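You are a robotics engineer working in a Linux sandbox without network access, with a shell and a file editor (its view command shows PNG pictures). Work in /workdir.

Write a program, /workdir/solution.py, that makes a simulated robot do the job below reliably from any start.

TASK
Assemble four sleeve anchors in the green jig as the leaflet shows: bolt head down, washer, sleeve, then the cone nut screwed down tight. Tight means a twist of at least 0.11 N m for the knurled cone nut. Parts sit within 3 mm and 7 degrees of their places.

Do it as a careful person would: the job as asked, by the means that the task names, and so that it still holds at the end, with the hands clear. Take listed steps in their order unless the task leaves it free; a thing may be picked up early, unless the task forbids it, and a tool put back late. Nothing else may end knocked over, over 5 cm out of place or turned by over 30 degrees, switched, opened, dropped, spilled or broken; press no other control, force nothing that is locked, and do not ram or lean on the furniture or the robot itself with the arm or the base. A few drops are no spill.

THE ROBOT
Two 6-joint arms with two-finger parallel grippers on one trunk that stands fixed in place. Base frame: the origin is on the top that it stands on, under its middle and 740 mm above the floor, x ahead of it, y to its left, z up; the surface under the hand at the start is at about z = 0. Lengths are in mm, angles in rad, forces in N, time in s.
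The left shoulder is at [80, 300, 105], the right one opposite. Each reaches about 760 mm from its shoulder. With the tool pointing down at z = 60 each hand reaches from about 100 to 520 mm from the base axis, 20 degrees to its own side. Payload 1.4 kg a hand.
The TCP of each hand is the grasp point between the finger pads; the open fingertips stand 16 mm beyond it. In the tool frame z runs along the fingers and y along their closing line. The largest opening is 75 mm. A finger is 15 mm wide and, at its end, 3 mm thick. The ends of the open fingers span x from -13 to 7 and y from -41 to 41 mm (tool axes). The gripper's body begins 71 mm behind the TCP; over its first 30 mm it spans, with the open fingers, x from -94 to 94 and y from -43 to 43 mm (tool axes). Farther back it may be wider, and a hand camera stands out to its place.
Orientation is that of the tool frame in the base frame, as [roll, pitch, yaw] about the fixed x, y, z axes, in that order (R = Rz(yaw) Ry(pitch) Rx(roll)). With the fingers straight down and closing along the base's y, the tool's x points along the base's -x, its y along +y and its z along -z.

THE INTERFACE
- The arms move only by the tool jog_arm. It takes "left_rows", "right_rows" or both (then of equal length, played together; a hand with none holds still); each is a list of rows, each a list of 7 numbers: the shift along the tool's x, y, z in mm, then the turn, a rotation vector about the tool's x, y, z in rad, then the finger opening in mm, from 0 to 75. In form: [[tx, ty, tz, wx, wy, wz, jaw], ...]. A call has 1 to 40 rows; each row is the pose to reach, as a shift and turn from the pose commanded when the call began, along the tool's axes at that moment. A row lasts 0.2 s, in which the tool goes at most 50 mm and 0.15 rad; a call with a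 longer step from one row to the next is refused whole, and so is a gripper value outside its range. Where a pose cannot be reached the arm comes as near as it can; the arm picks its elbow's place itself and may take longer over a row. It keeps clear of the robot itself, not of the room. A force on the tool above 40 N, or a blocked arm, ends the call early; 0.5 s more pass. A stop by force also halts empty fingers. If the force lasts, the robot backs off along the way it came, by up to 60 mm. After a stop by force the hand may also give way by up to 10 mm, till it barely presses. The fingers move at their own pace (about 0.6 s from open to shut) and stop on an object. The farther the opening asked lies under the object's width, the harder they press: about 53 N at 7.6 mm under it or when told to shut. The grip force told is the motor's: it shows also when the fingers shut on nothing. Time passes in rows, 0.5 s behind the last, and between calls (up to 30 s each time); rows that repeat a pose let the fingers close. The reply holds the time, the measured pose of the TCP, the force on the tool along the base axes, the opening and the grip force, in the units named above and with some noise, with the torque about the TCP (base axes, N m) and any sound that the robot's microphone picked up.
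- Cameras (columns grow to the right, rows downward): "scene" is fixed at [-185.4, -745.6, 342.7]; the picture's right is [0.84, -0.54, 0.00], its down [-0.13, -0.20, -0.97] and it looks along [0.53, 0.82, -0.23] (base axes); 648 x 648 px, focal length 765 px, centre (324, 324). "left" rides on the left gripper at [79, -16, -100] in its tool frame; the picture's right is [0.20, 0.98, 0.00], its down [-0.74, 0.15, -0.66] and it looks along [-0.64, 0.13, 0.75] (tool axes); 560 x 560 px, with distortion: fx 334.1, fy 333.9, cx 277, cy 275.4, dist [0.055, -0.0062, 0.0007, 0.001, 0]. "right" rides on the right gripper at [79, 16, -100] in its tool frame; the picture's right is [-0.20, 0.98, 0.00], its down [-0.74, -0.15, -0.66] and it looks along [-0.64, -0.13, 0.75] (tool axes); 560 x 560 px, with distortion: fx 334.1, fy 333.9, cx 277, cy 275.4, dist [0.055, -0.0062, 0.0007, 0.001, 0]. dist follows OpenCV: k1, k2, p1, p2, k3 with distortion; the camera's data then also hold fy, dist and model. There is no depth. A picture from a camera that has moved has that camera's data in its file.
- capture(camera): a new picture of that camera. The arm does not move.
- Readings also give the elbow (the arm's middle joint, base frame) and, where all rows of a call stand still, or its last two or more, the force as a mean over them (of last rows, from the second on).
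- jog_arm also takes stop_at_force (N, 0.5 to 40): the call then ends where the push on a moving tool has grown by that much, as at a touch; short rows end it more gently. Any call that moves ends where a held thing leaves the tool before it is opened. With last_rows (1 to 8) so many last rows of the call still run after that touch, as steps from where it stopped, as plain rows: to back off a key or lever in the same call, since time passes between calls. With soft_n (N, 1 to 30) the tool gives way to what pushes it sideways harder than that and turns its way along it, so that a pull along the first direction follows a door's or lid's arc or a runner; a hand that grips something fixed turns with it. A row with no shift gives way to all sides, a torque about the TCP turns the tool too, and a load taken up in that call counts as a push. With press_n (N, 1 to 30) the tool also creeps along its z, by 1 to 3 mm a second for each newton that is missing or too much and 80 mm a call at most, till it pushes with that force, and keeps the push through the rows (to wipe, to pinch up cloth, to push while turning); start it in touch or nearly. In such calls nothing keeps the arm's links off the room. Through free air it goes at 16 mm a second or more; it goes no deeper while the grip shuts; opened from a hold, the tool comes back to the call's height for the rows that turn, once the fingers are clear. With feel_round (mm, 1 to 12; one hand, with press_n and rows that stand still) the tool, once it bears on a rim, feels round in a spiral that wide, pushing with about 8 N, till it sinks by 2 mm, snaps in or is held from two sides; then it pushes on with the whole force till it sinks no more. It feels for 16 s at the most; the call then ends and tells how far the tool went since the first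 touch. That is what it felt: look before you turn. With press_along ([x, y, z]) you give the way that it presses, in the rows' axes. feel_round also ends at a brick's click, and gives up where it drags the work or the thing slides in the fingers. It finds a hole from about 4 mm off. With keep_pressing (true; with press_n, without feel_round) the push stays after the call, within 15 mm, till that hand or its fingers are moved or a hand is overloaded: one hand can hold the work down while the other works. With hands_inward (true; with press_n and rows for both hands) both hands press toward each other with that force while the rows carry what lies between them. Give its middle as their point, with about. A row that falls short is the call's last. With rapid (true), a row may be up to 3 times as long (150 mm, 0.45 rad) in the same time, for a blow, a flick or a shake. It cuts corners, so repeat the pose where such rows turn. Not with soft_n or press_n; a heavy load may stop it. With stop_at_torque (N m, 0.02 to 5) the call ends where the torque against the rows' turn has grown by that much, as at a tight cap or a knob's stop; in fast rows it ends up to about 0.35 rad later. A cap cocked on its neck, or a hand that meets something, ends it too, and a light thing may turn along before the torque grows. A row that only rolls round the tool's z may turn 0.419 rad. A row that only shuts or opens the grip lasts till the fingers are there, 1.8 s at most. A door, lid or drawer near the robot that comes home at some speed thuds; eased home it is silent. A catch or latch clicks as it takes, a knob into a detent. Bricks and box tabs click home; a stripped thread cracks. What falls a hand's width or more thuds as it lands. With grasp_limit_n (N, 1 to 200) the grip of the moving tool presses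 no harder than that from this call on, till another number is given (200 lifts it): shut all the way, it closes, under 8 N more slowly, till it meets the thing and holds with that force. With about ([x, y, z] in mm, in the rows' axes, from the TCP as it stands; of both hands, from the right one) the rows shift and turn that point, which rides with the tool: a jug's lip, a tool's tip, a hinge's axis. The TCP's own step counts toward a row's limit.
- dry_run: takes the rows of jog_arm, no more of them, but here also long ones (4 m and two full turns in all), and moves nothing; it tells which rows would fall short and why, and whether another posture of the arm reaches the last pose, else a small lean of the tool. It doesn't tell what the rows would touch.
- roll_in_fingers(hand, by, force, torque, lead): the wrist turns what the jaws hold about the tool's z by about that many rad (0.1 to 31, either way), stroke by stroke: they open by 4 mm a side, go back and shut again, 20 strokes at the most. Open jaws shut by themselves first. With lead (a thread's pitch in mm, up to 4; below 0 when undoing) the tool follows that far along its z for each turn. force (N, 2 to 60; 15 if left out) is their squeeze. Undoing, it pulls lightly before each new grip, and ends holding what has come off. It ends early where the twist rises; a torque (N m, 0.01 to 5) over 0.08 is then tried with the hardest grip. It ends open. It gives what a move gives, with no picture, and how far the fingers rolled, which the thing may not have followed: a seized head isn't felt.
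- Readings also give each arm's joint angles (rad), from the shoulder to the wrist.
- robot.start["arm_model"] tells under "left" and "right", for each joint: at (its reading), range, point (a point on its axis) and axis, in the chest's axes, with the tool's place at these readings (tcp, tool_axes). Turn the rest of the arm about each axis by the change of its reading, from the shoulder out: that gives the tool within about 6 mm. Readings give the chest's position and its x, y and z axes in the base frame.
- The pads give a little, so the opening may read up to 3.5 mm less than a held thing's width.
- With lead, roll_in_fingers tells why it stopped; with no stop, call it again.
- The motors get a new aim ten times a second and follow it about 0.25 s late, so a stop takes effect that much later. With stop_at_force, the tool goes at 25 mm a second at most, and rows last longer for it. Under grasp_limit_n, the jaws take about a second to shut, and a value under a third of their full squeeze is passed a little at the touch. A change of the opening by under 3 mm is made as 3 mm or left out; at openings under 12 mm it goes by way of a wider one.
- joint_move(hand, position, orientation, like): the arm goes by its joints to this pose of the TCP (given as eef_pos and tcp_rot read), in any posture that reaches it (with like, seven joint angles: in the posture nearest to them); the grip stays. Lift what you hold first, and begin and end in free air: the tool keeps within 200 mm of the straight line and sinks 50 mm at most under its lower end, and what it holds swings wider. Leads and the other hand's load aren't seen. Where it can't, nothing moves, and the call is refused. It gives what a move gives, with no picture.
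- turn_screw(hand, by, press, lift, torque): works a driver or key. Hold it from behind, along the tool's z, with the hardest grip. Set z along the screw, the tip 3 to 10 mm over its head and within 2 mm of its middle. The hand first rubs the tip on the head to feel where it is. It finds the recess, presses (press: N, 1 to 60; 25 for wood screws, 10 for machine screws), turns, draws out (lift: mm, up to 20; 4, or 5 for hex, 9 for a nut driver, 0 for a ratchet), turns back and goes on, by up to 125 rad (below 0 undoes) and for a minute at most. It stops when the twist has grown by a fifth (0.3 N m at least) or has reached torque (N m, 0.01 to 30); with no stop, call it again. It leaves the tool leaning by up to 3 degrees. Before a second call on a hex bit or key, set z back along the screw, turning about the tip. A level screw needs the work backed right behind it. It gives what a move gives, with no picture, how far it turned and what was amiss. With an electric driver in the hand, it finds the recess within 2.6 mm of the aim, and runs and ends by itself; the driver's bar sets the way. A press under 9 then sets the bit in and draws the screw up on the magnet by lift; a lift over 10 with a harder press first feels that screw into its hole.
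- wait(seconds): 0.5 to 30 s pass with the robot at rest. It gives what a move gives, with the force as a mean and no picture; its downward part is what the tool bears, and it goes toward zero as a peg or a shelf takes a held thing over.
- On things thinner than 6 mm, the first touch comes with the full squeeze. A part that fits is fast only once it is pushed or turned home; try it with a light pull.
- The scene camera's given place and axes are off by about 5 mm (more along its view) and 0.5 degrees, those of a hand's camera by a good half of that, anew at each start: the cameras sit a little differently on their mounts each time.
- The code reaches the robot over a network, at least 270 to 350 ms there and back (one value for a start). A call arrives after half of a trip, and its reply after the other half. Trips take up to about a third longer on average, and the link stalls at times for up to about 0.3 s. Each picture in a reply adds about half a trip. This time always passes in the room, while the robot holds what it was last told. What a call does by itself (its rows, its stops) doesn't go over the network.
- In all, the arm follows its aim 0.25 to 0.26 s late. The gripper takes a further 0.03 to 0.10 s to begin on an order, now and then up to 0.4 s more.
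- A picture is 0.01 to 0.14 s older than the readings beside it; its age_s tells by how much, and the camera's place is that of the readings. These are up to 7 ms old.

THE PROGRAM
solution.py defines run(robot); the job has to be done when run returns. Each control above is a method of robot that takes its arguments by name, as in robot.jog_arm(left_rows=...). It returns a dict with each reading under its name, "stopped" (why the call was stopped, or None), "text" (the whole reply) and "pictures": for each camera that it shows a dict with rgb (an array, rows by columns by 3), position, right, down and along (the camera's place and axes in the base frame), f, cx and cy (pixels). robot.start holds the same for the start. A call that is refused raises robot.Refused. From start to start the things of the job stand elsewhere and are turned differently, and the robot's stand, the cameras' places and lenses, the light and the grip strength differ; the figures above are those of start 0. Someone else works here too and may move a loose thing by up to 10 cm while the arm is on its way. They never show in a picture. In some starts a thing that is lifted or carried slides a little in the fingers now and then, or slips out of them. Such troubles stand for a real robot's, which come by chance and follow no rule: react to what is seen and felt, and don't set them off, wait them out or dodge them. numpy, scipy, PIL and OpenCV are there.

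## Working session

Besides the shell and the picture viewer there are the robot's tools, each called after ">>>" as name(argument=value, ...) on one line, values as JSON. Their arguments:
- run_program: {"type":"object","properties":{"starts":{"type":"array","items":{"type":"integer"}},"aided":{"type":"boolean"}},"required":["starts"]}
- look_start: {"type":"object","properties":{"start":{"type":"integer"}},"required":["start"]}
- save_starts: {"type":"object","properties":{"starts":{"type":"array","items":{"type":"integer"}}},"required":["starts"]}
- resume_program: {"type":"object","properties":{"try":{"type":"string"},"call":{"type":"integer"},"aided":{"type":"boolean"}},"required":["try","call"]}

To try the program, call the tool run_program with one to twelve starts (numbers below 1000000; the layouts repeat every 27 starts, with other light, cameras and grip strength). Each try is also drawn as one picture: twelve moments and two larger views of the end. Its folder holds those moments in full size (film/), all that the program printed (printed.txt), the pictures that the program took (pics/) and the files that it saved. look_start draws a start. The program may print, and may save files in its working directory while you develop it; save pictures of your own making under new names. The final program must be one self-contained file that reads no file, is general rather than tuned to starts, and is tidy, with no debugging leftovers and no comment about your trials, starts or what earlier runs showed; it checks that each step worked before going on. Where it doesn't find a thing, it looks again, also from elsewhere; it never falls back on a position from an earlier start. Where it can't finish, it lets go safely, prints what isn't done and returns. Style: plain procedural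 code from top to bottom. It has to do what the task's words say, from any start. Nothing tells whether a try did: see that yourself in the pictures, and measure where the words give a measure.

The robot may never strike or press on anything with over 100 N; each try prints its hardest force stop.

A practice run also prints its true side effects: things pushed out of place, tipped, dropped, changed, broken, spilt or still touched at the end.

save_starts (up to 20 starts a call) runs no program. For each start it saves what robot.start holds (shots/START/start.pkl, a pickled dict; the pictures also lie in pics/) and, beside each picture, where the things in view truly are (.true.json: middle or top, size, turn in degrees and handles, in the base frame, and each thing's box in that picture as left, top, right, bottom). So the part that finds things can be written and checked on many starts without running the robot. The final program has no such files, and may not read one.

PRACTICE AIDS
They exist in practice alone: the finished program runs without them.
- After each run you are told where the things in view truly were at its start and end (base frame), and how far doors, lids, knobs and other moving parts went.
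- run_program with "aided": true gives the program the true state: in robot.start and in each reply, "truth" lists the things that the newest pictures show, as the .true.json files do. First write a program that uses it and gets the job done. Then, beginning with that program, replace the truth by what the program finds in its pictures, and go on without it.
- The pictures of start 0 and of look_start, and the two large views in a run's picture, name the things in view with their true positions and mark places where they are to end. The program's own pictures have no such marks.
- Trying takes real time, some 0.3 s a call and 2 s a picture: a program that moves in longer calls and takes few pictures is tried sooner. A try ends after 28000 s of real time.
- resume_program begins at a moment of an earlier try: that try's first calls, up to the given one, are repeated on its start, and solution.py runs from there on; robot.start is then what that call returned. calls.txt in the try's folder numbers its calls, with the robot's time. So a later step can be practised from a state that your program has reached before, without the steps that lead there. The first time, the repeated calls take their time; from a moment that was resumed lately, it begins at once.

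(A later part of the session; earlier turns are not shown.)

>>> run_program(starts=[999,1000,1003,1004,1005,1006,1007,1008,1014,1018])

```text
start 999: the program ran to its end; ended at 1423 s after 590 calls; force stops 0; side effects: none; picture: runs/020_start999/film.png
truly, at the start (base frame, mm): anchor jig middle [191.0, 95.0, 14.0], turned 173.0 degrees; hex bolt middle [299.0, 371.0, 52.0], turned -94.0 degrees; broad washer middle [235.0, 375.0, 23.0], turned -94.0 degrees; anchor sleeve middle [337.0, -218.0, 29.0], turned -134.0 degrees; hex bolt middle [295.0, 314.0, 52.0], turned -94.0 degrees; broad washer middle [231.0, 318.0, 23.0], turned -94.0 degrees; anchor sleeve middle [233.0, -243.0, 41.0], turned -164.0 degrees; hex bolt middle [290.0, 257.0, 52.0], turned -94.0 degrees; broad washer middle [227.0, 262.0, 23.0], turned -94.0 degrees; anchor sleeve middle [277.0, -270.0, 41.0], turned -155.0 degrees; hex bolt middle [286.0, 200.0, 52.0], turned -94.0 degrees; broad washer middle [222.0, 205.0, 23.0], turned -94.0 degrees; anchor sleeve middle [201.0, -163.0, 41.0], turned -167.0 degrees; knurled cone nut middle [224.0, -285.0, 22.0], turned 135.0 degrees; knurled cone nut middle [335.0, -305.0, 9.0], turned -92.0 degrees; knurled cone nut middle [334.0, -278.0, 10.0], turned -62.0 degrees
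truly, at the end (base frame, mm): anchor jig middle [191.0, 95.0, 14.0], turned 173.0 degrees; broad washer middle [265.0, 86.0, 30.0], turned -81.0 degrees; anchor sleeve middle [215.0, 92.0, 61.0], turned -54.0 degrees; hex bolt middle [216.0, 92.0, 60.0], turned -72.0 degrees; broad washer middle [215.0, 92.0, 30.0], turned -159.0 degrees; anchor sleeve middle [167.0, 98.0, 61.0], turned 152.0 degrees; hex bolt middle [166.0, 98.0, 60.0], turned -71.0 degrees; broad washer middle [167.0, 98.0, 30.0], turned -114.0 degrees; anchor sleeve middle [266.0, 85.0, 61.0], turned -92.0 degrees; hex bolt middle [116.0, 105.0, 60.0], turned -130.0 degrees; broad washer middle [116.0, 105.0, 30.0], turned 162.0 degrees; anchor sleeve middle [116.0, 104.0, 61.0], turned 144.0 degrees; knurled cone nut middle [166.0, 98.0, 100.0], turned 123.0 degrees; knurled cone nut middle [265.0, 85.0, 100.0], turned 138.0 degrees; knurled cone nut middle [116.0, 105.0, 100.0], turned -177.0 degrees; knurled cone nut middle [216.0, 92.0, 100.0], turned -176.0 degrees
anchor 1 is done, tightened to 0.20 N m
anchor 2 is done, tightened to 0.20 N m
anchor 3 is done, tightened to 0.20 N m
anchor 4 is done, tightened to 0.20 N m
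cpu 85 calls 590

start 1000: the program ran to its end; ended at 1470 s after 598 calls; force stops 0; side effects: none; picture: runs/020_start1000/film.png
truly, at the start (base frame, mm): anchor jig middle [217.0, 129.0, 14.0], turned -115.0 degrees; hex bolt middle [304.0, 459.0, 52.0], turned -93.0 degrees; broad washer middle [240.0, 462.0, 23.0], turned -93.0 degrees; anchor sleeve middle [308.0, -209.0, 41.0], turned 62.0 degrees; hex bolt middle [301.0, 402.0, 52.0], turned -93.0 degrees; broad washer middle [237.0, 405.0, 23.0], turned -93.0 degrees; anchor sleeve middle [336.0, -147.0, 29.0], turned -107.0 degrees; hex bolt middle [298.0, 345.0, 52.0], turned -93.0 degrees; broad washer middle [234.0, 348.0, 23.0], turned -93.0 degrees; anchor sleeve middle [259.0, -216.0, 41.0], turned -31.0 degrees; hex bolt middle [296.0, 288.0, 52.0], turned -93.0 degrees; broad washer middle [232.0, 291.0, 23.0], turned -93.0 degrees; anchor sleeve middle [233.0, -110.0, 41.0], turned -147.0 degrees; knurled cone nut middle [251.0, -71.0, 22.0], turned -19.0 degrees; knurled cone nut middle [180.0, -90.0, 9.0], turned -87.0 degrees; knurled cone nut middle [259.0, -157.0, 22.0], turned -173.0 degrees
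truly, at the end (base frame, mm): anchor jig middle [217.0, 129.0, 14.0], turned -115.0 degrees; hex bolt middle [249.0, 197.0, 60.0], turned -118.0 degrees; broad washer middle [249.0, 197.0, 30.0], turned 95.0 degrees; anchor sleeve middle [248.0, 197.0, 61.0], turned -81.0 degrees; hex bolt middle [228.0, 152.0, 60.0], turned -58.0 degrees; broad washer middle [227.0, 151.0, 30.0], turned -90.0 degrees; anchor sleeve middle [206.0, 106.0, 61.0], turned -51.0 degrees; hex bolt middle [206.0, 106.0, 60.0], turned -59.0 degrees; broad washer middle [206.0, 106.0, 30.0], turned -155.0 degrees; anchor sleeve middle [228.0, 152.0, 61.0], turned 26.0 degrees; broad washer middle [185.0, 61.0, 30.0], turned 89.0 degrees; anchor sleeve middle [186.0, 60.0, 61.0], turned -135.0 degrees; knurled cone nut middle [185.0, 61.0, 100.0], turned -144.0 degrees; knurled cone nut middle [228.0, 152.0, 100.0], turned -35.0 degrees; knurled cone nut middle [206.0, 106.0, 100.0], turned 105.0 degrees; knurled cone nut middle [249.0, 197.0, 100.0], turned 119.0 degrees
anchor 1 is done, tightened to 0.20 N m
anchor 2 is done, tightened to 0.20 N m
anchor 3 is done, tightened to 0.20 N m
anchor 4 is done, tightened to 0.20 N m
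cpu 91 calls 598

start 1003: the program ran to its end; ended at 1567 s after 644 calls; force stops 0; side effects: none; picture: runs/020_start1003/film.png
truly, at the start (base frame, mm): anchor jig middle [257.0, 157.0, 14.0], turned 41.0 degrees; hex bolt middle [269.0, 490.0, 52.0], turned -73.0 degrees; broad washer middle [208.0, 470.0, 23.0], turned -73.0 degrees; anchor sleeve middle [297.0, -140.0, 41.0], turned -16.0 degrees; hex bolt middle [286.0, 435.0, 52.0], turned -73.0 degrees; broad washer middle [225.0, 416.0, 23.0], turned -73.0 degrees; anchor sleeve middle [358.0, -205.0, 9.0], turned 90.0 degrees; hex bolt middle [303.0, 381.0, 52.0], turned -73.0 degrees; broad washer middle [242.0, 362.0, 23.0], turned -73.0 degrees; anchor sleeve middle [266.0, -87.0, 41.0], turned 107.0 degrees; hex bolt middle [320.0, 326.0, 52.0], turned -73.0 degrees; broad washer middle [259.0, 307.0, 23.0], turned -73.0 degrees; anchor sleeve middle [346.0, -271.0, 9.0], turned -136.0 degrees; knurled cone nut middle [228.0, -44.0, 22.0], turned -90.0 degrees; knurled cone nut middle [339.0, -153.0, 10.0], turned 150.0 degrees; knurled cone nut middle [315.0, -79.0, 22.0], turned -139.0 degrees
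truly, at the end (base frame, mm): anchor jig middle [257.0, 157.0, 14.0], turned 41.0 degrees; hex bolt middle [314.0, 206.0, 60.0], turned -143.0 degrees; broad washer middle [313.0, 206.0, 30.0], turned -34.0 degrees; anchor sleeve middle [238.0, 141.0, 61.0], turned 5.0 degrees; hex bolt middle [276.0, 173.0, 60.0], turned -83.0 degrees; broad washer middle [276.0, 173.0, 30.0], turned -36.0 degrees; anchor sleeve middle [313.0, 205.0, 61.0], turned 35.0 degrees; hex bolt middle [238.0, 141.0, 60.0], turned -23.0 degrees; broad washer middle [237.0, 140.0, 30.0], turned -21.0 degrees; anchor sleeve middle [200.0, 108.0, 61.0], turned 74.0 degrees; broad washer middle [200.0, 108.0, 30.0], turned -144.0 degrees; anchor sleeve middle [276.0, 174.0, 61.0], turned -174.0 degrees; knurled cone nut middle [200.0, 108.0, 100.0], turned 99.0 degrees; knurled cone nut middle [276.0, 173.0, 100.0], turned -11.0 degrees; knurled cone nut middle [238.0, 141.0, 100.0], turned 117.0 degrees; knurled cone nut middle [314.0, 206.0, 100.0], turned 121.0 degrees
trouble: the sleeve is not where it was
trouble: the nut has left the fingers
anchor 1 is done, tightened to 0.20 N m
anchor 2 is done, tightened to 0.20 N m
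anchor 3 is done, tightened to 0.20 N m
anchor 4 is done, tightened to 0.20 N m
cpu 115 calls 644

start 1004: the program ran to its end; ended at 1357 s after 554 calls; force stops 0; side effects: none; picture: runs/020_start1004/film.png
truly, at the start (base frame, mm): anchor jig middle [265.0, 60.0, 14.0], turned 38.0 degrees; hex bolt middle [245.0, 390.0, 52.0], turned -73.0 degrees; broad washer middle [184.0, 372.0, 23.0], turned -73.0 degrees; anchor sleeve middle [265.0, -150.0, 41.0], turned 77.0 degrees; hex bolt middle [262.0, 335.0, 52.0], turned -73.0 degrees; broad washer middle [200.0, 317.0, 23.0], turned -73.0 degrees; anchor sleeve middle [335.0, -256.0, 29.0], turned 162.0 degrees; hex bolt middle [278.0, 281.0, 52.0], turned -73.0 degrees; broad washer middle [217.0, 262.0, 23.0], turned -73.0 degrees; anchor sleeve middle [316.0, -291.0, 41.0], turned 113.0 degrees; hex bolt middle [294.0, 226.0, 52.0], turned -73.0 degrees; anchor sleeve middle [230.0, -301.0, 41.0], turned 42.0 degrees; knurled cone nut middle [227.0, -238.0, 22.0], turned 15.0 degrees; knurled cone nut middle [274.0, -254.0, 22.0], turned 34.0 degrees; knurled cone nut middle [190.0, -207.0, 10.0], turned -65.0 degrees; knurled cone nut middle [290.0, -361.0, 9.0], turned -4.0 degrees
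truly, at the end (base frame, mm): anchor jig middle [265.0, 60.0, 14.0], turned 38.0 degrees; hex bolt middle [324.0, 106.0, 60.0], turned -85.0 degrees; broad washer middle [324.0, 107.0, 30.0], turned -76.0 degrees; anchor sleeve middle [206.0, 13.0, 61.0], turned 162.0 degrees; hex bolt middle [285.0, 76.0, 60.0], turned -25.0 degrees; broad washer middle [284.0, 76.0, 30.0], turned -109.0 degrees; anchor sleeve middle [245.0, 44.0, 61.0], turned 166.0 degrees; hex bolt middle [245.0, 45.0, 60.0], turned -26.0 degrees; broad washer middle [245.0, 45.0, 30.0], turned -157.0 degrees; anchor sleeve middle [285.0, 75.0, 61.0], turned 166.0 degrees; broad washer middle [207.0, 13.0, 30.0], turned -17.0 degrees; anchor sleeve middle [323.0, 106.0, 61.0], turned -108.0 degrees; knurled cone nut middle [206.0, 14.0, 100.0], turned -72.0 degrees; knurled cone nut middle [245.0, 45.0, 100.0], turned 77.0 degrees; knurled cone nut middle [324.0, 106.0, 100.0], turned -167.0 degrees; knurled cone nut middle [285.0, 76.0, 100.0], turned 12.0 degrees
anchor 1 is done, tightened to 0.20 N m
anchor 2 is done, tightened to 0.20 N m
anchor 3 is done, tightened to 0.20 N m
anchor 4 is done, tightened to 0.20 N m
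cpu 84 calls 554

start 1005: the program ran to its end; ended at 1592 s after 623 calls; force stops 0; side effects: none; picture: runs/020_start1005/film.png
truly, at the start (base frame, mm): anchor jig middle [247.0, 140.0, 14.0], turned -80.0 degrees; hex bolt middle [242.0, 487.0, 52.0], turned -71.0 degrees; broad washer middle [182.0, 466.0, 23.0], turned -71.0 degrees; anchor sleeve middle [274.0, -287.0, 9.0], turned 0.0 degrees; hex bolt middle [261.0, 433.0, 52.0], turned -71.0 degrees; broad washer middle [200.0, 412.0, 23.0], turned -71.0 degrees; anchor sleeve middle [270.0, -131.0, 41.0], turned -100.0 degrees; hex bolt middle [279.0, 379.0, 52.0], turned -71.0 degrees; broad washer middle [219.0, 358.0, 23.0], turned -71.0 degrees; anchor sleeve middle [329.0, -110.0, 29.0], turned 102.0 degrees; hex bolt middle [298.0, 325.0, 52.0], turned -71.0 degrees; broad washer middle [237.0, 304.0, 23.0], turned -71.0 degrees; anchor sleeve middle [332.0, -163.0, 29.0], turned 43.0 degrees; knurled cone nut middle [255.0, -265.0, 9.0], turned -178.0 degrees; knurled cone nut middle [341.0, -70.0, 9.0], turned 96.0 degrees; knurled cone nut middle [250.0, -186.0, 22.0], turned -141.0 degrees
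truly, at the end (base frame, mm): anchor jig middle [247.0, 140.0, 14.0], turned -80.0 degrees; hex bolt middle [261.0, 66.0, 60.0], turned 157.0 degrees; broad washer middle [260.0, 66.0, 30.0], turned 62.0 degrees; anchor sleeve middle [260.0, 66.0, 61.0], turned -52.0 degrees; hex bolt middle [251.0, 115.0, 60.0], turned -23.0 degrees; broad washer middle [252.0, 115.0, 30.0], turned -177.0 degrees; anchor sleeve middle [242.0, 165.0, 61.0], turned -29.0 degrees; hex bolt middle [243.0, 165.0, 60.0], turned -144.0 degrees; broad washer middle [242.0, 165.0, 30.0], turned -99.0 degrees; anchor sleeve middle [234.0, 214.0, 61.0], turned 98.0 degrees; hex bolt middle [234.0, 214.0, 60.0], turned -24.0 degrees; broad washer middle [234.0, 214.0, 30.0], turned -32.0 degrees; anchor sleeve middle [252.0, 115.0, 61.0], turned 127.0 degrees; knurled cone nut middle [251.0, 115.0, 100.0], turned -92.0 degrees; knurled cone nut middle [261.0, 66.0, 100.0], turned -56.0 degrees; knurled cone nut middle [243.0, 165.0, 100.0], turned 101.0 degrees
trouble: the nut is not where it was
anchor 1 is done, tightened to 0.20 N m
anchor 2 is done, tightened to 0.20 N m
anchor 3 is done, tightened to 0.20 N m
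anchor 4 is done, tightened to 0.20 N m
cpu 105 calls 623

start 1006: the program ran to its end; ended at 1499 s after 635 calls; force stops 0; side effects: none; picture: runs/020_start1006/film.png
truly, at the start (base frame, mm): anchor jig middle [241.0, 161.0, 14.0], turned 2.0 degrees; hex bolt middle [258.0, 481.0, 52.0], turned -77.0 degrees; broad washer middle [196.0, 466.0, 23.0], turned -77.0 degrees; anchor sleeve middle [247.0, -117.0, 41.0], turned 115.0 degrees; hex bolt middle [271.0, 425.0, 52.0], turned -77.0 degrees; broad washer middle [209.0, 410.0, 23.0], turned -77.0 degrees; anchor sleeve middle [339.0, -201.0, 29.0], turned 21.0 degrees; hex bolt middle [284.0, 370.0, 52.0], turned -77.0 degrees; broad washer middle [222.0, 355.0, 23.0], turned -77.0 degrees; anchor sleeve middle [217.0, -289.0, 9.0], turned 178.0 degrees; hex bolt middle [297.0, 314.0, 52.0], turned -77.0 degrees; broad washer middle [235.0, 300.0, 23.0], turned -77.0 degrees; knurled cone nut middle [201.0, -59.0, 22.0], turned -29.0 degrees; anchor leaflet middle [487.0, 166.0, 133.0], turned -87.0 degrees; sleeve board middle [260.0, -130.0, 15.0], turned -90.0 degrees; hex bolt board middle [247.0, 390.0, 14.0], turned -77.0 degrees
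truly, at the end (base frame, mm): anchor jig middle [241.0, 161.0, 14.0], turned 2.0 degrees; broad washer middle [315.0, 164.0, 30.0], turned -71.0 degrees; anchor sleeve middle [216.0, 160.0, 61.0], turned 165.0 degrees; hex bolt middle [266.0, 162.0, 60.0], turned -122.0 degrees; broad washer middle [266.0, 162.0, 30.0], turned -101.0 degrees; anchor sleeve middle [266.0, 162.0, 61.0], turned -110.0 degrees; hex bolt middle [216.0, 160.0, 60.0], turned -61.0 degrees; broad washer middle [216.0, 160.0, 30.0], turned -21.0 degrees; anchor sleeve middle [316.0, 163.0, 61.0], turned 158.0 degrees; hex bolt middle [166.0, 158.0, 60.0], turned 118.0 degrees; broad washer middle [166.0, 158.0, 30.0], turned 167.0 degrees; anchor sleeve middle [166.0, 159.0, 61.0], turned 59.0 degrees; knurled cone nut middle [316.0, 164.0, 100.0], turned -101.0 degrees; knurled cone nut middle [266.0, 162.0, 100.0], turned 78.0 degrees; knurled cone nut middle [216.0, 160.0, 100.0], turned 159.0 degrees; knurled cone nut middle [166.0, 158.0, 100.0], turned 23.0 degrees
trouble: the sleeve is not where it was
anchor 1 is done, tightened to 0.20 N m
anchor 2 is done, tightened to 0.20 N m
anchor 3 is done, tightened to 0.20 N m
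anchor 4 is done, tightened to 0.20 N m
cpu 89 calls 635

start 1007: the program ran to its end; ended at 1752 s after 757 calls; force stops 0; side effects: none; picture: runs/020_start1007/film.png
truly, at the start (base frame, mm): anchor jig middle [235.0, 225.0, 14.0], turned -90.0 degrees; hex bolt middle [324.0, 578.0, 52.0], turned -98.0 degrees; broad washer middle [260.0, 587.0, 23.0], turned -98.0 degrees; hex bolt middle [315.0, 521.0, 52.0], turned -98.0 degrees; broad washer middle [252.0, 531.0, 23.0], turned -98.0 degrees; anchor sleeve middle [287.0, 26.0, 41.0], turned 171.0 degrees; hex bolt middle [307.0, 465.0, 52.0], turned -98.0 degrees; broad washer middle [244.0, 474.0, 23.0], turned -98.0 degrees; anchor sleeve middle [279.0, -32.0, 41.0], turned 144.0 degrees; hex bolt middle [299.0, 409.0, 52.0], turned -98.0 degrees; broad washer middle [236.0, 418.0, 23.0], turned -98.0 degrees; knurled cone nut middle [228.0, 55.0, 22.0], turned -90.0 degrees; knurled cone nut middle [313.0, 59.0, 22.0], turned -171.0 degrees; knurled cone nut middle [255.0, -92.0, 22.0], turned -15.0 degrees; knurled cone nut middle [239.0, -12.0, 22.0], turned -164.0 degrees; hex bolt board middle [280.0, 498.0, 14.0], turned -98.0 degrees
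truly, at the end (base frame, mm): anchor jig middle [235.0, 225.0, 14.0], turned -90.0 degrees; hex bolt middle [235.0, 150.0, 60.0], turned 147.0 degrees; broad washer middle [235.0, 149.0, 30.0], turned -174.0 degrees; anchor sleeve middle [236.0, 200.0, 61.0], turned 136.0 degrees; hex bolt middle [235.0, 200.0, 60.0], turned -33.0 degrees; broad washer middle [236.0, 200.0, 30.0], turned 7.0 degrees; anchor sleeve middle [236.0, 300.0, 61.0], turned 116.0 degrees; hex bolt middle [235.0, 250.0, 60.0], turned -94.0 degrees; broad washer middle [236.0, 250.0, 30.0], turned 175.0 degrees; anchor sleeve middle [235.0, 251.0, 61.0], turned 113.0 degrees; hex bolt middle [235.0, 300.0, 60.0], turned -154.0 degrees; broad washer middle [235.0, 300.0, 30.0], turned -47.0 degrees; anchor sleeve middle [236.0, 150.0, 61.0], turned -139.0 degrees; knurled cone nut middle [235.0, 300.0, 100.0], turned 170.0 degrees; knurled cone nut middle [235.0, 250.0, 100.0], turned 13.0 degrees; knurled cone nut middle [235.0, 150.0, 100.0], turned 162.0 degrees
trouble: the sleeve has left the fingers
trouble: the sleeve has left the fingers
trouble: the arm did not get there: it fell short
anchor 1 is done, tightened to 0.20 N m
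anchor 2 is done, tightened to 0.20 N m
anchor 3 is done, tightened to 0.20 N m
anchor 4 is done, tightened to 0.20 N m
cpu 91 calls 757

start 1008: the program ran to its end; ended at 1599 s after 647 calls; force stops 0; side effects: none; picture: runs/020_start1008/film.png
truly, at the start (base frame, mm): anchor jig middle [200.0, 56.0, 14.0], turned -172.0 degrees; hex bolt middle [308.0, 357.0, 52.0], turned -83.0 degrees; broad washer middle [244.0, 349.0, 23.0], turned -83.0 degrees; anchor sleeve middle [331.0, -234.0, 29.0], turned 31.0 degrees; hex bolt middle [314.0, 300.0, 52.0], turned -83.0 degrees; broad washer middle [251.0, 293.0, 23.0], turned -83.0 degrees; anchor sleeve middle [330.0, -198.0, 29.0], turned -113.0 degrees; hex bolt middle [321.0, 244.0, 52.0], turned -83.0 degrees; broad washer middle [257.0, 236.0, 23.0], turned -83.0 degrees; anchor sleeve middle [255.0, -285.0, 41.0], turned 179.0 degrees; hex bolt middle [327.0, 187.0, 52.0], turned -83.0 degrees; broad washer middle [264.0, 180.0, 23.0], turned -83.0 degrees; anchor sleeve middle [361.0, -140.0, 9.0], turned 87.0 degrees; knurled cone nut middle [263.0, -319.0, 22.0], turned 99.0 degrees; knurled cone nut middle [253.0, -243.0, 22.0], turned 163.0 degrees; knurled cone nut middle [334.0, -329.0, 9.0], turned 91.0 degrees
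truly, at the end (base frame, mm): anchor jig middle [200.0, 56.0, 14.0], turned -172.0 degrees; hex bolt middle [274.0, 66.0, 60.0], turned 124.0 degrees; broad washer middle [274.0, 66.0, 30.0], turned -79.0 degrees; anchor sleeve middle [176.0, 52.0, 61.0], turned 23.0 degrees; hex bolt middle [225.0, 59.0, 60.0], turned -56.0 degrees; broad washer middle [225.0, 60.0, 30.0], turned -107.0 degrees; anchor sleeve middle [126.0, 45.0, 61.0], turned -99.0 degrees; hex bolt middle [175.0, 53.0, 60.0], turned -56.0 degrees; broad washer middle [175.0, 53.0, 30.0], turned -155.0 degrees; anchor sleeve middle [225.0, 59.0, 61.0], turned -169.0 degrees; hex bolt middle [126.0, 46.0, 60.0], turned -57.0 degrees; broad washer middle [125.0, 45.0, 30.0], turned -35.0 degrees; anchor sleeve middle [274.0, 67.0, 61.0], turned 80.0 degrees; knurled cone nut middle [175.0, 53.0, 100.0], turned 150.0 degrees; knurled cone nut middle [225.0, 59.0, 100.0], turned -74.0 degrees; knurled cone nut middle [126.0, 46.0, 100.0], turned -71.0 degrees
trouble: the nut is not where it was
anchor 1 is done, tightened to 0.20 N m
anchor 2 is done, tightened to 0.20 N m
anchor 3 is done, tightened to 0.20 N m
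anchor 4 is done, tightened to 0.20 N m
cpu 121 calls 647

start 1014: the program ran to its end; ended at 1700 s after 700 calls; force stops 0; side effects: none; picture: runs/020_start1014/film.png
truly, at the start (base frame, mm): anchor jig middle [230.0, -12.0, 14.0], turned 150.0 degrees; anchor sleeve middle [329.0, -143.0, 29.0], turned 162.0 degrees; hex bolt middle [274.0, 307.0, 52.0], turned -68.0 degrees; broad washer middle [214.0, 283.0, 23.0], turned -68.0 degrees; anchor sleeve middle [326.0, -380.0, 9.0], turned 12.0 degrees; hex bolt middle [294.0, 254.0, 52.0], turned -68.0 degrees; broad washer middle [235.0, 230.0, 23.0], turned -68.0 degrees; anchor sleeve middle [332.0, -248.0, 29.0], turned -149.0 degrees; hex bolt middle [315.0, 201.0, 52.0], turned -68.0 degrees; broad washer middle [256.0, 177.0, 23.0], turned -68.0 degrees; anchor sleeve middle [330.0, -208.0, 29.0], turned 138.0 degrees; knurled cone nut middle [213.0, -158.0, 22.0], turned -73.0 degrees; knurled cone nut middle [278.0, -244.0, 22.0], turned 102.0 degrees; knurled cone nut middle [224.0, -216.0, 22.0], turned -57.0 degrees; knurled cone nut middle [346.0, -293.0, 9.0], turned -93.0 degrees; hex bolt board middle [254.0, 269.0, 14.0], turned -68.0 degrees
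truly, at the end (base frame, mm): anchor jig middle [230.0, -12.0, 14.0], turned 149.0 degrees; hex bolt middle [295.0, -50.0, 60.0], turned 86.0 degrees; broad washer middle [295.0, -50.0, 30.0], turned -109.0 degrees; anchor sleeve middle [165.0, 25.0, 61.0], turned 164.0 degrees; hex bolt middle [252.0, -25.0, 60.0], turned -95.0 degrees; broad washer middle [251.0, -25.0, 30.0], turned -45.0 degrees; anchor sleeve middle [294.0, -51.0, 61.0], turned 7.0 degrees; hex bolt middle [208.0, 1.0, 60.0], turned -95.0 degrees; broad washer middle [208.0, 1.0, 30.0], turned -140.0 degrees; anchor sleeve middle [252.0, -25.0, 61.0], turned -115.0 degrees; hex bolt middle [165.0, 26.0, 60.0], turned 85.0 degrees; broad washer middle [165.0, 26.0, 30.0], turned 85.0 degrees; anchor sleeve middle [209.0, 0.0, 61.0], turned -108.0 degrees; knurled cone nut middle [165.0, 26.0, 100.0], turned 112.0 degrees; knurled cone nut middle [252.0, -25.0, 100.0], turned -7.0 degrees; knurled cone nut middle [208.0, 1.0, 100.0], turned -134.0 degrees
trouble: the sleeve has left the fingers
trouble: the nut does not come tight
trouble: the nut does not come tight
trouble: the nut does not come tight
anchor 1 is done, tightened to 0.20 N m
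anchor 2 is done, tightened to 0.20 N m
anchor 3 is done, tightened to 0.20 N m
anchor 4 is done, tightened to 0.20 N m
cpu 105 calls 700

start 1018: the program ran to its end; ended at 1455 s after 605 calls; force stops 0; side effects: none; picture: runs/020_start1018/film.png
truly, at the start (base frame, mm): anchor jig middle [227.0, 179.0, 14.0], turned 165.0 degrees; hex bolt middle [298.0, 487.0, 52.0], turned -80.0 degrees; broad washer middle [235.0, 476.0, 23.0], turned -80.0 degrees; anchor sleeve middle [254.0, -120.0, 41.0], turned 60.0 degrees; hex bolt middle [308.0, 431.0, 52.0], turned -80.0 degrees; broad washer middle [245.0, 419.0, 23.0], turned -80.0 degrees; anchor sleeve middle [191.0, -49.0, 29.0], turned -139.0 degrees; hex bolt middle [318.0, 374.0, 52.0], turned -80.0 degrees; broad washer middle [255.0, 363.0, 23.0], turned -80.0 degrees; anchor sleeve middle [221.0, -171.0, 41.0], turned -96.0 degrees; hex bolt middle [328.0, 318.0, 52.0], turned -80.0 degrees; broad washer middle [265.0, 307.0, 23.0], turned -80.0 degrees; anchor sleeve middle [366.0, -43.0, 9.0], turned -87.0 degrees; knurled cone nut middle [285.0, -81.0, 22.0], turned -83.0 degrees; knurled cone nut middle [338.0, -197.0, 10.0], turned 153.0 degrees; knurled cone nut middle [336.0, -141.0, 10.0], turned 160.0 degrees
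truly, at the end (base frame, mm): anchor jig middle [227.0, 179.0, 14.0], turned 165.0 degrees; hex bolt middle [299.0, 159.0, 60.0], turned -79.0 degrees; broad washer middle [299.0, 159.0, 30.0], turned -131.0 degrees; anchor sleeve middle [202.0, 186.0, 61.0], turned 152.0 degrees; hex bolt middle [251.0, 172.0, 60.0], turned -140.0 degrees; broad washer middle [251.0, 172.0, 30.0], turned -140.0 degrees; anchor sleeve middle [154.0, 198.0, 61.0], turned -43.0 degrees; hex bolt middle [203.0, 186.0, 60.0], turned -79.0 degrees; broad washer middle [203.0, 185.0, 30.0], turned -28.0 degrees; anchor sleeve middle [251.0, 173.0, 61.0], turned -149.0 degrees; hex bolt middle [155.0, 199.0, 60.0], turned -18.0 degrees; broad washer middle [154.0, 198.0, 30.0], turned -98.0 degrees; anchor sleeve middle [299.0, 160.0, 61.0], turned 11.0 degrees; knurled cone nut middle [155.0, 199.0, 100.0], turned 147.0 degrees; knurled cone nut middle [251.0, 172.0, 100.0], turned 81.0 degrees; knurled cone nut middle [203.0, 186.0, 100.0], turned 91.0 degrees
trouble: the arm did not get there: there is no clear way
anchor 1 is done, tightened to 0.20 N m
anchor 2 is done, tightened to 0.20 N m
anchor 3 is done, tightened to 0.20 N m
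anchor 4 is done, tightened to 0.20 N m
cpu 86 calls 605
```

```bash
cd /workdir; grep "TROUBLE\|SCREW\|stroke\|SEAT .* nut\|first turn\|sits nut" runs/020_start1014/say.txt | cut -c1-175 | awk '/SEAT/{n++} {print}' | grep -n "" | sed -n '1,400p' | grep -B22 -A6 "TROUBLE the nut" | cut -d: -f2- | head -90
```

```text
[299 606s] sits nut [ 0.26 -0.04  9.54] 0.3 0.75 1.05
[303 620s] stroke 99.74 turned 4.26   [-2.23 -1.92 16.61] [-0.86  0.35 98.45] [1.2 1.1 2.3] [-0.04  0.02  0.02]
[306 629s] sits nut [0.24 0.17 8.89] 0.6 0.77 1.05
[308 639s] stroke 99.09 turned 4.26   [ 0.34 -0.52 -1.2 ] [ 0.2  -0.61 96.47] [-0.1  1.   0.5] [-0.04  0.    0.04]
[311 648s] sits nut [0.31 0.2  7.67] 0.6 0.75 1.05
[313 659s] stroke 97.87 turned 4.25   [-0.7  -0.76 -0.31] [-0.42 -0.33 97.16] [ 0.1 -0.9  3.4] [-0.03 -0.04  0.02]
[316 668s] sits nut [0.44 0.23 6.5 ] 0.3 0.74 1.05
[318 678s] stroke 96.7 turned 4.26   [-0.54 -0.71  0.05] [ 0.1  -0.12 94.97] [0.7 0.1 4.8] [-0.04 -0.06  0.05]
[321 687s] sits nut [0.28 0.21 5.54] 0.5 0.75 1.05
[323 697s] stroke 95.74 turned 4.26   [ 0.77 -0.25 -0.99] [-0.73  0.11 94.41] [1.  0.8 4.5] [-0.02 -0.03  0.05]
[326 706s] sits nut [0.44 0.18 4.28] 0.4 0.73 1.05
[328 716s] stroke 94.48 turned 4.26   [-0.07 -0.6  -1.16] [-0.19  0.15 92.29] [-0.3 -1.4 -0.4] [ 0.03 -0.01  0.02]
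[331 725s] sits nut [0.34 0.27 3.48] 0.3 0.71 1.05
[333 735s] stroke 93.68 turned 4.25   [ 0.5  -0.02 -1.72] [-0.72  0.77 90.43] [0.6 2.1 0. ] [0.04 0.04 0.03]
[336 744s] sits nut [0.43 0.28 2.18] 0.1 0.68 1.05
[338 754s] stroke 92.38 turned 3.79  BOUND [ 0.22 -0.95 -0.92] [ 0.34 -0.03 90.38] [-1.1 -1.9  1.3] [ 0.02 -0.02 -0.01]
[341 762s] sits nut [0.81 0.24 1.07] 0.1 0.78 1.05
[343 766s] stroke 91.27 turned 0.08  BOUND [-0.61  0.24 -0.9 ] [-0.36 -0.01 90.99] [0.7 2.1 1.7] [-0.01  0.03  0.  ]
[346 768s] sits nut [0.51 0.64 0.85] 0.5 0.69 1.05
[348 772s] stroke 91.05 turned 0.18 hard BOUND [-1.01 -0.64 -1.04] [-0.95 -0.11 90.65] [0.4 1.  2. ] [ 0.02  0.05 -0.06]
[351 775s] sits nut [0.46 0.41 1.1 ] 0.3 0.69 1.05
[353 778s] stroke 91.3 turned 0.21 hard BOUND [ 0.22 -0.54 -1.26] [-1.08  0.16 89.82] [0.  1.5 2.5] [-0.04  0.02 -0.02]
[355 781s] TROUBLE the nut does not come tight 
[362 802s] sits nut [-0.14 -0.1  -0.21] 0.6 0.73 1.82
[362 802s] SCREW right 0 4.28
[365 818s] sits nut [-0.02  0.06  0.9 ] 0.4 0.77 1.05
[369 826s] stroke 91.1 turned 0.2  BOUND [-1.9 -0.7 19.2] [ 0.02 -0.02 88.87] [-0.1  2.6  2.8] [-0.01  0.04 -0.02]
[372 829s] sits nut [0.73 0.08 1.27] 0.2 0.72 1.05
[374 833s] stroke 91.47 turned 0.2  BOUND [ 0.19 -1.12 -0.58] [ 0.12  0.47 91.13] [-0.8  2.2  2.2] [-0.02  0.05  0.  ]
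[377 836s] sits nut [0.76 0.12 1.34] 0.2 0.71 1.05
[379 839s] stroke 91.54 turned 0.23 hard BOUND [-0.9  -1.34 -0.96] [-1.43  0.18 91.42] [0.6 1.6 2.1] [ 0.    0.05 -0.05]
[382 842s] sits nut [0.46 0.51 0.89] 0.2 0.72 1.05
[384 846s] stroke 91.09 turned 0.22 hard BOUND [-0.32 -0.45 -0.21] [-0.75 -0.2  90.82] [0.2 1.2 2.3] [ 0.    0.04 -0.04]
[386 849s] TROUBLE the nut does not come tight 
[393 869s] sits nut [ 0.15  0.19 -0.67] 0.3 0.77 1.55
[393 869s] SCREW right 0 4.28
[396 885s] sits nut [ 0.1  -0.1   0.47] 0.2 0.79 0.93
[401 894s] stroke 90.67 turned 0.25  BOUND [ 2.24 -1.26 16.6 ] [-0.2   0.73 89.9 ] [0.2 1.7 1.3] [0.   0.   0.01]
[404 897s] sits nut [0.53 0.29 1.08] 0.1 0.7 1.05
[406 901s] stroke 91.28 turned 0.27  BOUND [-0.56 -1.07 -1.23] [ 0.11  0.34 91.11] [-0.4  2.1  2. ] [ 0.    0.04 -0.03]
[409 904s] sits nut [ 0.84 -0.14  0.98] 0.2 0.74 1.05
[411 908s] stroke 91.18 turned 0.27  BOUND [-1.62 -0.65 -1.27] [-0.59  0.04 89.98] [-0.7  1.   2.8] [ 0.02  0.02 -0.02]
[414 911s] sits nut [0.58 0.22 1.37] 0.2 0.74 1.05
[417 916s] stroke 91.57 turned 0.28 hard BOUND [-1.39 -1.28 -1.29] [-0.13  0.43 91.66] [0.3 1.9 2.8] [ 0.    0.04 -0.03]
[420 919s] sits nut [0.85 0.2  1.14] 0.2 0.72 1.05
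[422 923s] stroke 91.34 turned 0.29 hard BOUND [ 0.74 -1.54 -0.18] [-0.79  0.01 91.11] [0.4 1.3 2.1] [0.02 0.02 0.03]
[424 926s] TROUBLE the nut does not come tight 
[431 946s] sits nut [0.18 0.55 1.03] 0.1 0.68 1.35
[431 946s] SCREW left 0 4.28
[433 951s] sits nut [-0.   -0.49  0.23] 0.7 0.86 1.04
[439 961s] stroke 90.43 turned 0.16 hard BOUND [-0.58  0.08 19.37] [ 0.01 -0.21 89.86] [ 0.6 -0.4  1.2] [ 0.05  0.   -0.01]
[442 964s] sits nut [-0.03 -0.58 -0.03] 0.6 0.81 1.04
[444 968s] stroke 90.17 turned 0.18 hard BOUND [0.98 1.13 0.1 ] [ 0.36  0.46 90.74] [ 0.2 -1.1  0.9] [-0.02  0.02 -0.01]
```

```bash
cd /workdir && grep -B6 -A2 "did not get there" runs/020_start1007/say.txt runs/020_start1018/say.txt | cut -d/ -f3- | cut -c1-170
```

```text
say.txt-[294 607s] grip [-2.05 -0.1  -6.97] [ 0.14 -5.29  0.18] 0.72 open 17.2
say.txt-[294 607s] PUT right sleeve [370. -20.  29.] 0 1.84
say.txt-[296 614s] grip [ 0.17 -0.24  0.19] [0.25 0.48 0.38] 0.67 open 17.2
say.txt-[297 618s] put [ 0.99 -0.31  1.35] [ 2.7 -1.6  7.2]
say.txt-[301 623s] check sleeve ['board', 'jig'] [] [-0.07 -0.48  0.06] 0.74 1.0
say.txt-[301 623s] TAKE left sleeve [371. -20.  29.] pitch 8 rating 1.98 
say.txt:[303 635s] TROUBLE the arm did not get there: it fell short 
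say.txt-[310 654s] stock nut None [300.  64.  22.] 0.76 1.06
say.txt-[310 654s] stock nut None [217.  58.  22.] 0.0 0.0
--
say.txt-[293 540s] settle 2 [-0.92 -0.75  0.02]
say.txt-[295 541s] grip [-0.04 -0.03  0.23] [ 0.02 -0.1  -0.  ] 0.79 open 18.1
say.txt-[295 541s] inside [-0.87 -0.5   0.39] [ 0.4 -0.1  4.7]
say.txt-[296 548s] first turn 2.09
say.txt-[299 551s] sits nut [-0.26 -0.56  8.02] 0.2 0.82 1.05
say.txt-[299 551s] SCREW left 0 4.54
say.txt:[299 551s] TROUBLE the arm did not get there: there is no clear way 
say.txt-[305 565s] stock nut None [ 329. -199.   10.] 0.0 0.0
say.txt-[305 565s] stock nut None [ 327. -143.   10.] 0.0 0.0
```

```bash
cd /workdir; ls; cat mk.sh; wc -l src/*; cat ed.py
```

```text
__pycache__
calls.py
dev.py
e2.py
e3.py
e4.py
e5.py
e6.py
e7.py
e_tidy.py
ed.py
fake.py
mk.sh
mkres.py
mont.py
old
pics
runs
shots
solution.py
src
start0
summ.py
t1.py
t10.py
t11.py
t12.py
t13.py
t14.py
t15.py
t16.py
t17.py
t18.py
t19.py
t2.py
t20.py
t21.py
t22.py
t23.py
t24.py
t25.py
t26.py
t27.py
t28.py
t29.py
t3.py
t30.py
t31.py
t32.py
t33.py
t34.py
t35.py
t36.py
t37.py
t38.py
t39.py
t4.py
t40.py
t41.py
t42.py
t43.py
t44.py
t45.py
t46.py
t47.py
t48.py
t49.py
t5.py
t50.py
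t51.py
t52.py
t53.py
t54.py
t55.py
t56.py
t57.py
t58.py
t6.py
t7.py
t8.py
t9.py
t9b.py
tr.py
v
cd /workdir; cat src/p1_base.py src/p2_vision.py src/p2b_locate.py src/p2c_parts.py src/p3_motion.py src/p4_plan.py src/p5_handle.py src/p6_task.py "$@" src/zdev.py > solution.py; python -m py_compile solution.py
     3 src/_res.py
     1 src/drops.py
    33 src/e10.py
    35 src/e2.py
    47 src/e3.py
    23 src/e4.py
    15 src/e5.py
    16 src/e6.py
    79 src/e7.py
    69 src/e8.py
    26 src/e9.py
    26 src/exp_base.py
    46 src/kin.py
   230 src/p1_base.py
   348 src/p2_vision.py
   258 src/p2b_locate.py
   325 src/p2c_parts.py
   319 src/p3_motion.py
   289 src/p4_plan.py
   287 src/p5_handle.py
   244 src/p6_task.py
    52 src/vis0.py
    46 src/zdev.py
  2817 total
def sub(path, a, b, n=1):
    s=open(path).read(); assert s.count(a)>=1,(path,a); assert n!=1 or s.count(a)==1,(path,a,s.count(a)); open(path,'w').write(s.replace(a,b))
def cut(path,a,b,new):
    s=open(path).read(); i=s.index(a); j=s.index(b,i); open(path,'w').write(s[:i]+new+s[j:])
P1,P2,P2b,P2c,P3,P4,P5,P6,Z=['/workdir/src/%s.py'%f for f in ['p1_base','p2_vision','p2b_locate','p2c_parts','p3_motion','p4_plan','p5_handle','p6_task','zdev']]
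```

```bash
cd /workdir; cat src/p6_task.py
```

```text
# ---------------------------------------------------------------- finding things

FIRST_LOOKS = np.array([[240, 380], [240, 130], [240, -170]])
SWEEP = grid([130, 250, 360], np.arange(-560, 561, 140))


def find_fixtures(names, targets):
    """Look at one target after another till the named fixtures have shown, and at each from three sides."""
    views, names = [], set(names)
    for target in targets:
        world["hints"] = []
        views += look_at(target, 330, 0.0)
        for hint in world["hints"][:2]:
            views += look_at(hint, 330, 0.5)
        while shown := sorted(names & {name for view in views for name in view["fixtures"]}):
            names.remove(shown[0])
            for heading in (-0.9, 0.9, 0.0):
                views += look_at(fixture_pose(shown[0])[:2, 3], 310, heading)
        if not names:
            break
    return views


def settle_doubt(views, kind, pose, tried):
    """Look from two more sides at what might be a part, and add it if it still fits. Gives the new views."""
    place = middle(kind, pose)
    failures = sum(np.linalg.norm(place - other) < 8 for other in world["mistaken"] + 2 * tried)
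    if count_of(kind) == 4 or failures > 1 or not is_free(kind, pose):
        return []
    tried.append(place)
    fresh = look_at(place, 260, -0.9) + look_at(place, 260, 0.9)
    for view in fresh:
        view["traces"] = traces(view)
    pose, good, shown = fit_stray(views_of(fresh, place) + views_of(views, place, 2), kind, pose)
    say("doubt", kind, round(good, 2), round(shown, 1), pose[2, 2].round(2), middle(kind, pose).round())
    if shown > 1.1 and good > (0.5 if could_rest(kind, pose) else SURE + 0.04):
        add_part(kind, pose)
    return fresh


def search_parts(views, near):
    """Find the parts that are not known in some pictures, and then in new ones, in ever wider rounds about a place."""
    targets = [near + 110 * np.array([np.cos(angle), np.sin(angle)]) for angle in np.arange(5) * 0.8 * np.pi]
    targets += sorted(SWEEP, key=lambda target: np.linalg.norm(target - near))
    fresh, tried = views, []
    while len(world["parts"]) + world["gone"] < 16:
        doubts = [(kind, pose) for kind in KINDS for pose in find_parts(views, kind, fresh)[:3]]
        fresh = [view for kind, pose in doubts for view in settle_doubt(views, kind, pose, tried)]
        while not fresh and len(world["parts"]) + world["gone"] < 16:
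            if targets:
                fresh = look_at(targets.pop(0), 280, world["random"].uniform(-1, 1))
            else:
                world["gone"] = 16 - len(world["parts"])
        views = views[-20:] + fresh


def footprint(view):
    """The place on the table in the middle of what a picture shows of it."""
    camera = view["pose"]
    ray = camera[:3, :3] @ [0, -0.45, 1]
    return camera[:2, 3] - ray[:2] * camera[2, 3] / min(ray[2], -0.3)


def survey():
    """Find the fixtures, the leaflet, the bare table and all parts. Till then the hands keep high."""
    for hand in HANDS:
        arms[hand]["mounted"] = calibrate_mount(make_view(hand, world["robot"].start["pictures"][hand]))
    views = find_fixtures(FIXTURES, np.vstack([FIRST_LOOKS, sorted(SWEEP, key=lambda target: abs(target[0] - 250))]))
    if "jig" not in world["found"]:
        raise Trouble("the jig was not found")
    for hand in HANDS[::-1]:
        for heading in (0.6, -0.6, 0.0):
            own = [view["fixtures"] for view in views if view["hand"] == hand and view["fixtures"]]
            if len(own) < 4 or not any("jig" in names for names in own):
                views += look_at(fixture_pose("jig")[:2, 3], 310, heading, [hand])
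    for view in views:
        locate(view, learn=False)
    find_leaflet(views)
    world["bare"] = find_bare_table(views)
    search_parts(views, fixture_pose("board")[:2, 3])
    say("survey", len(views), world["state"][48:], [(part["kind"], *middle(part["kind"], part["pose"]).round().tolist()) for part in world["parts"]])
    world["ceiling"] = 0.0


def is_covered(views, part):
    """Whether a bolt in the jig shows poorly because a washer has fallen over it. If so, the washer is noted."""
    if part["kind"] != "bolt" or count_of("washer") == 4:
        return False
    pose, good, _ = fit_part(views, "washer", socket_pose(part["socket"], SEAT["washer"]), 0.7)
    if good > 0.38:
        add_part("washer", pose, part["socket"])
    return good > 0.38


def check_known(views, part):
    """Fit a resting part to the pictures of its surroundings. It is forgotten if it isn't where it should show."""
    close = [view for view in views if np.linalg.norm(footprint(view) - part["pose"][:2, 3]) < 150]
    pose, good, shown = fit_every_way(close, part["kind"], part["pose"], 2.0, part)
    say("stock", part["kind"], part["socket"], middle(part["kind"], pose).round(), round(good, 2), round(shown, 2))
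    if part["socket"] is not None:
        if shown > 0.8 and not sits(close, part) and not is_covered(close, part):
            forget(part)
    elif good > 0.55:
        part["pose"] = pose
    elif shown > 0.8 and good < FAIR[part["kind"]] - 0.03:
        forget(part)


def take_stock(near):
    """Look over a place where something went wrong, and bring what is known up to date."""
    world["ceiling"] = TALLEST
    loosen(1.5)
    views = look_at(near, 290, -0.5) + look_at(near, 290, 0.5)
    for name in FIXTURES:
        if any(name in view["missed"] for view in views) and not any(name in view["fixtures"] for view in views):
            place = fixture_pose(name)[:2, 3]
            views += find_fixtures([name], place + np.array([[0, 0], [0, 110], [0, -110], [-90, 0], [90, 0]]))
    for view in views:
        locate(view, learn=False)
    for kind in KINDS:
        find_usual(views, kind)
    for part in sorted(world["parts"], key=lambda part: -KINDS.index(part["kind"])):
        on_top = part["socket"] is None or len(stack_of(part["socket"])) == KINDS.index(part["kind"]) + 1
        if part["pose"] is not None and on_top:
            check_known(views, part)
    search_parts(views, near)
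    world["ceiling"] = 0.0


# ---------------------------------------------------------------- the job

def get_clear():
    """Bring the hands up after a trouble. Gives the place to look at, as a rule where the working hand was."""
    hand = min(HANDS, key=lambda hand: true_pose(hand)[2, 3] + 500 * arms[hand]["parked"])
    arm, near = arms[hand], true_pose(hand)[:2, 3] if world["focus"] is None else world["focus"]
    world["focus"] = None
    for other in filter(has_slipped, HANDS):
        forget(arms[other]["held"])
        arms[other]["held"] = None
    if arm["held"] is None and arm["jaw"] < arm["opening"] + 2:
        set_jaw(hand, max(arm["opening"] + 10, 28))
    rise_clear(hand, TALLEST + 32 + (0 if arm["held"] is None else BITE[arm["held"]["kind"]]))
    return near


def set_aside(hand, socket):
    """Put the held part on the table: upright if the grip allows."""
    part = arms[hand]["held"]
    choices = [rests_for(part, socket, tilt) for tilt in {"washer": [0], "nut": [0, 90, 180]}.get(part["kind"], [0, 90])]
    put_down(hand, max(choices, key=lambda rests: rate_puts(hand, part, part["grip"], rests)[1].max() + (rests["tilt"] == 0)))


def advance(kind, socket, may_seat):
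    """Make one move toward having a kind of part in a socket."""
    holder = next((hand for hand in HANDS if arms[hand]["held"] is not None), None)
    if holder is not None:
        part = arms[holder]["held"]
        if may_seat and part["kind"] == kind and rate_seats(holder, part, socket, part["grip"]).max() > 0.2:
            return seat(holder, socket)
        return set_aside(holder, socket)
    if kind in stack_of(socket):
        return screw_down(socket)
    loose = [part for part in world["parts"] if part["kind"] == kind and part["socket"] is None]
    plan = plan_move(loose, socket)
    if plan is None:
        world["focus"] = loose[0]["pose"][:2, 3] if loose else None
        if not loose or world["troubles"] % 3 == 2:     # what is known of them may be wrong, so they are searched for anew
            world.update(parts=[part for part in world["parts"] if not any(part is other for other in loose)], gone=0)
        raise Trouble("no %s can be taken" % kind)
    take(plan)
    return seat(plan["hand"], socket) if plan["rests"] is None else put_down(plan["hand"], plan["rests"])


def next_job(given_up):
    """The first step of the leaflet that is not done: a kind of part and a socket. None if there is none."""
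    for kind in KINDS:
        for socket in range(4):
            part = stack_of(socket).get(kind)
            if socket not in given_up and (part is None or kind == "nut" and "twist" not in part):
                return kind, socket
    return None


def assemble(mishaps):
    """Work through the leaflet. A step that goes wrong is tried again after a new look, up to a point."""
    given_up, moves, troubles, lost_at, checks = set(), {}, {}, None, 0
    while (job := next_job(given_up)) is not None or checks < 3:
        try:
            if lost_at is not None:
                lost_at = None
                take_stock(get_clear())
            elif job is None:
                take_stock(fixture_pose("jig")[:2, 3])
                checks += 1 if next_job(given_up) else 3
            else:
                moves[job], world["troubles"] = moves.get(job, 0) + 1, troubles.get(job, 0)
                advance(*job, world["troubles"] % 3 < 2)
        except mishaps as trouble:
            print("trouble:", trouble)
            say("TROUBLE", trouble, "" if isinstance(trouble, Trouble) else "CRASH " + traceback.format_exc())
            lost_at, troubles[job] = True, troubles.get(job, 0) + 1
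        if troubles.get(job, 0) > 7 or moves.get(job, 0) > 16:
            if job is None:
                return
            given_up.add(job[1])


def withdraw(mishaps):
    """Set down what is still held, and take both hands out of the way."""
    for hand, _ in product(HANDS, range(3)):
        try:
            if arms[hand]["held"] is not None:
                get_clear()
            if arms[hand]["held"] is not None:
                set_aside(hand, 0)
            park(hand)
        except mishaps as trouble:
            print("trouble:", trouble)


def report():
    for socket in range(4):
        stack = stack_of(socket)
        missing = [kind for kind in KINDS if kind not in stack]
        if missing:
            print("anchor %d is not done: it has no %s" % (socket + 1, ", ".join(missing)))
        elif "twist" not in stack["nut"]:
            print("anchor %d is not done: its nut is not tight" % (socket + 1))
        else:
            print("anchor %d is done, tightened to %.2f N m" % (socket + 1, stack["nut"]["twist"]))


def run(robot):
    mishaps = (Trouble, robot.Refused, ValueError)      # a fit that degenerates raises ValueError
    set_up(robot)
    try:
        survey()
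        assemble(mishaps)
    except mishaps as trouble:
        print("trouble:", trouble)
    withdraw(mishaps)
    report()
```

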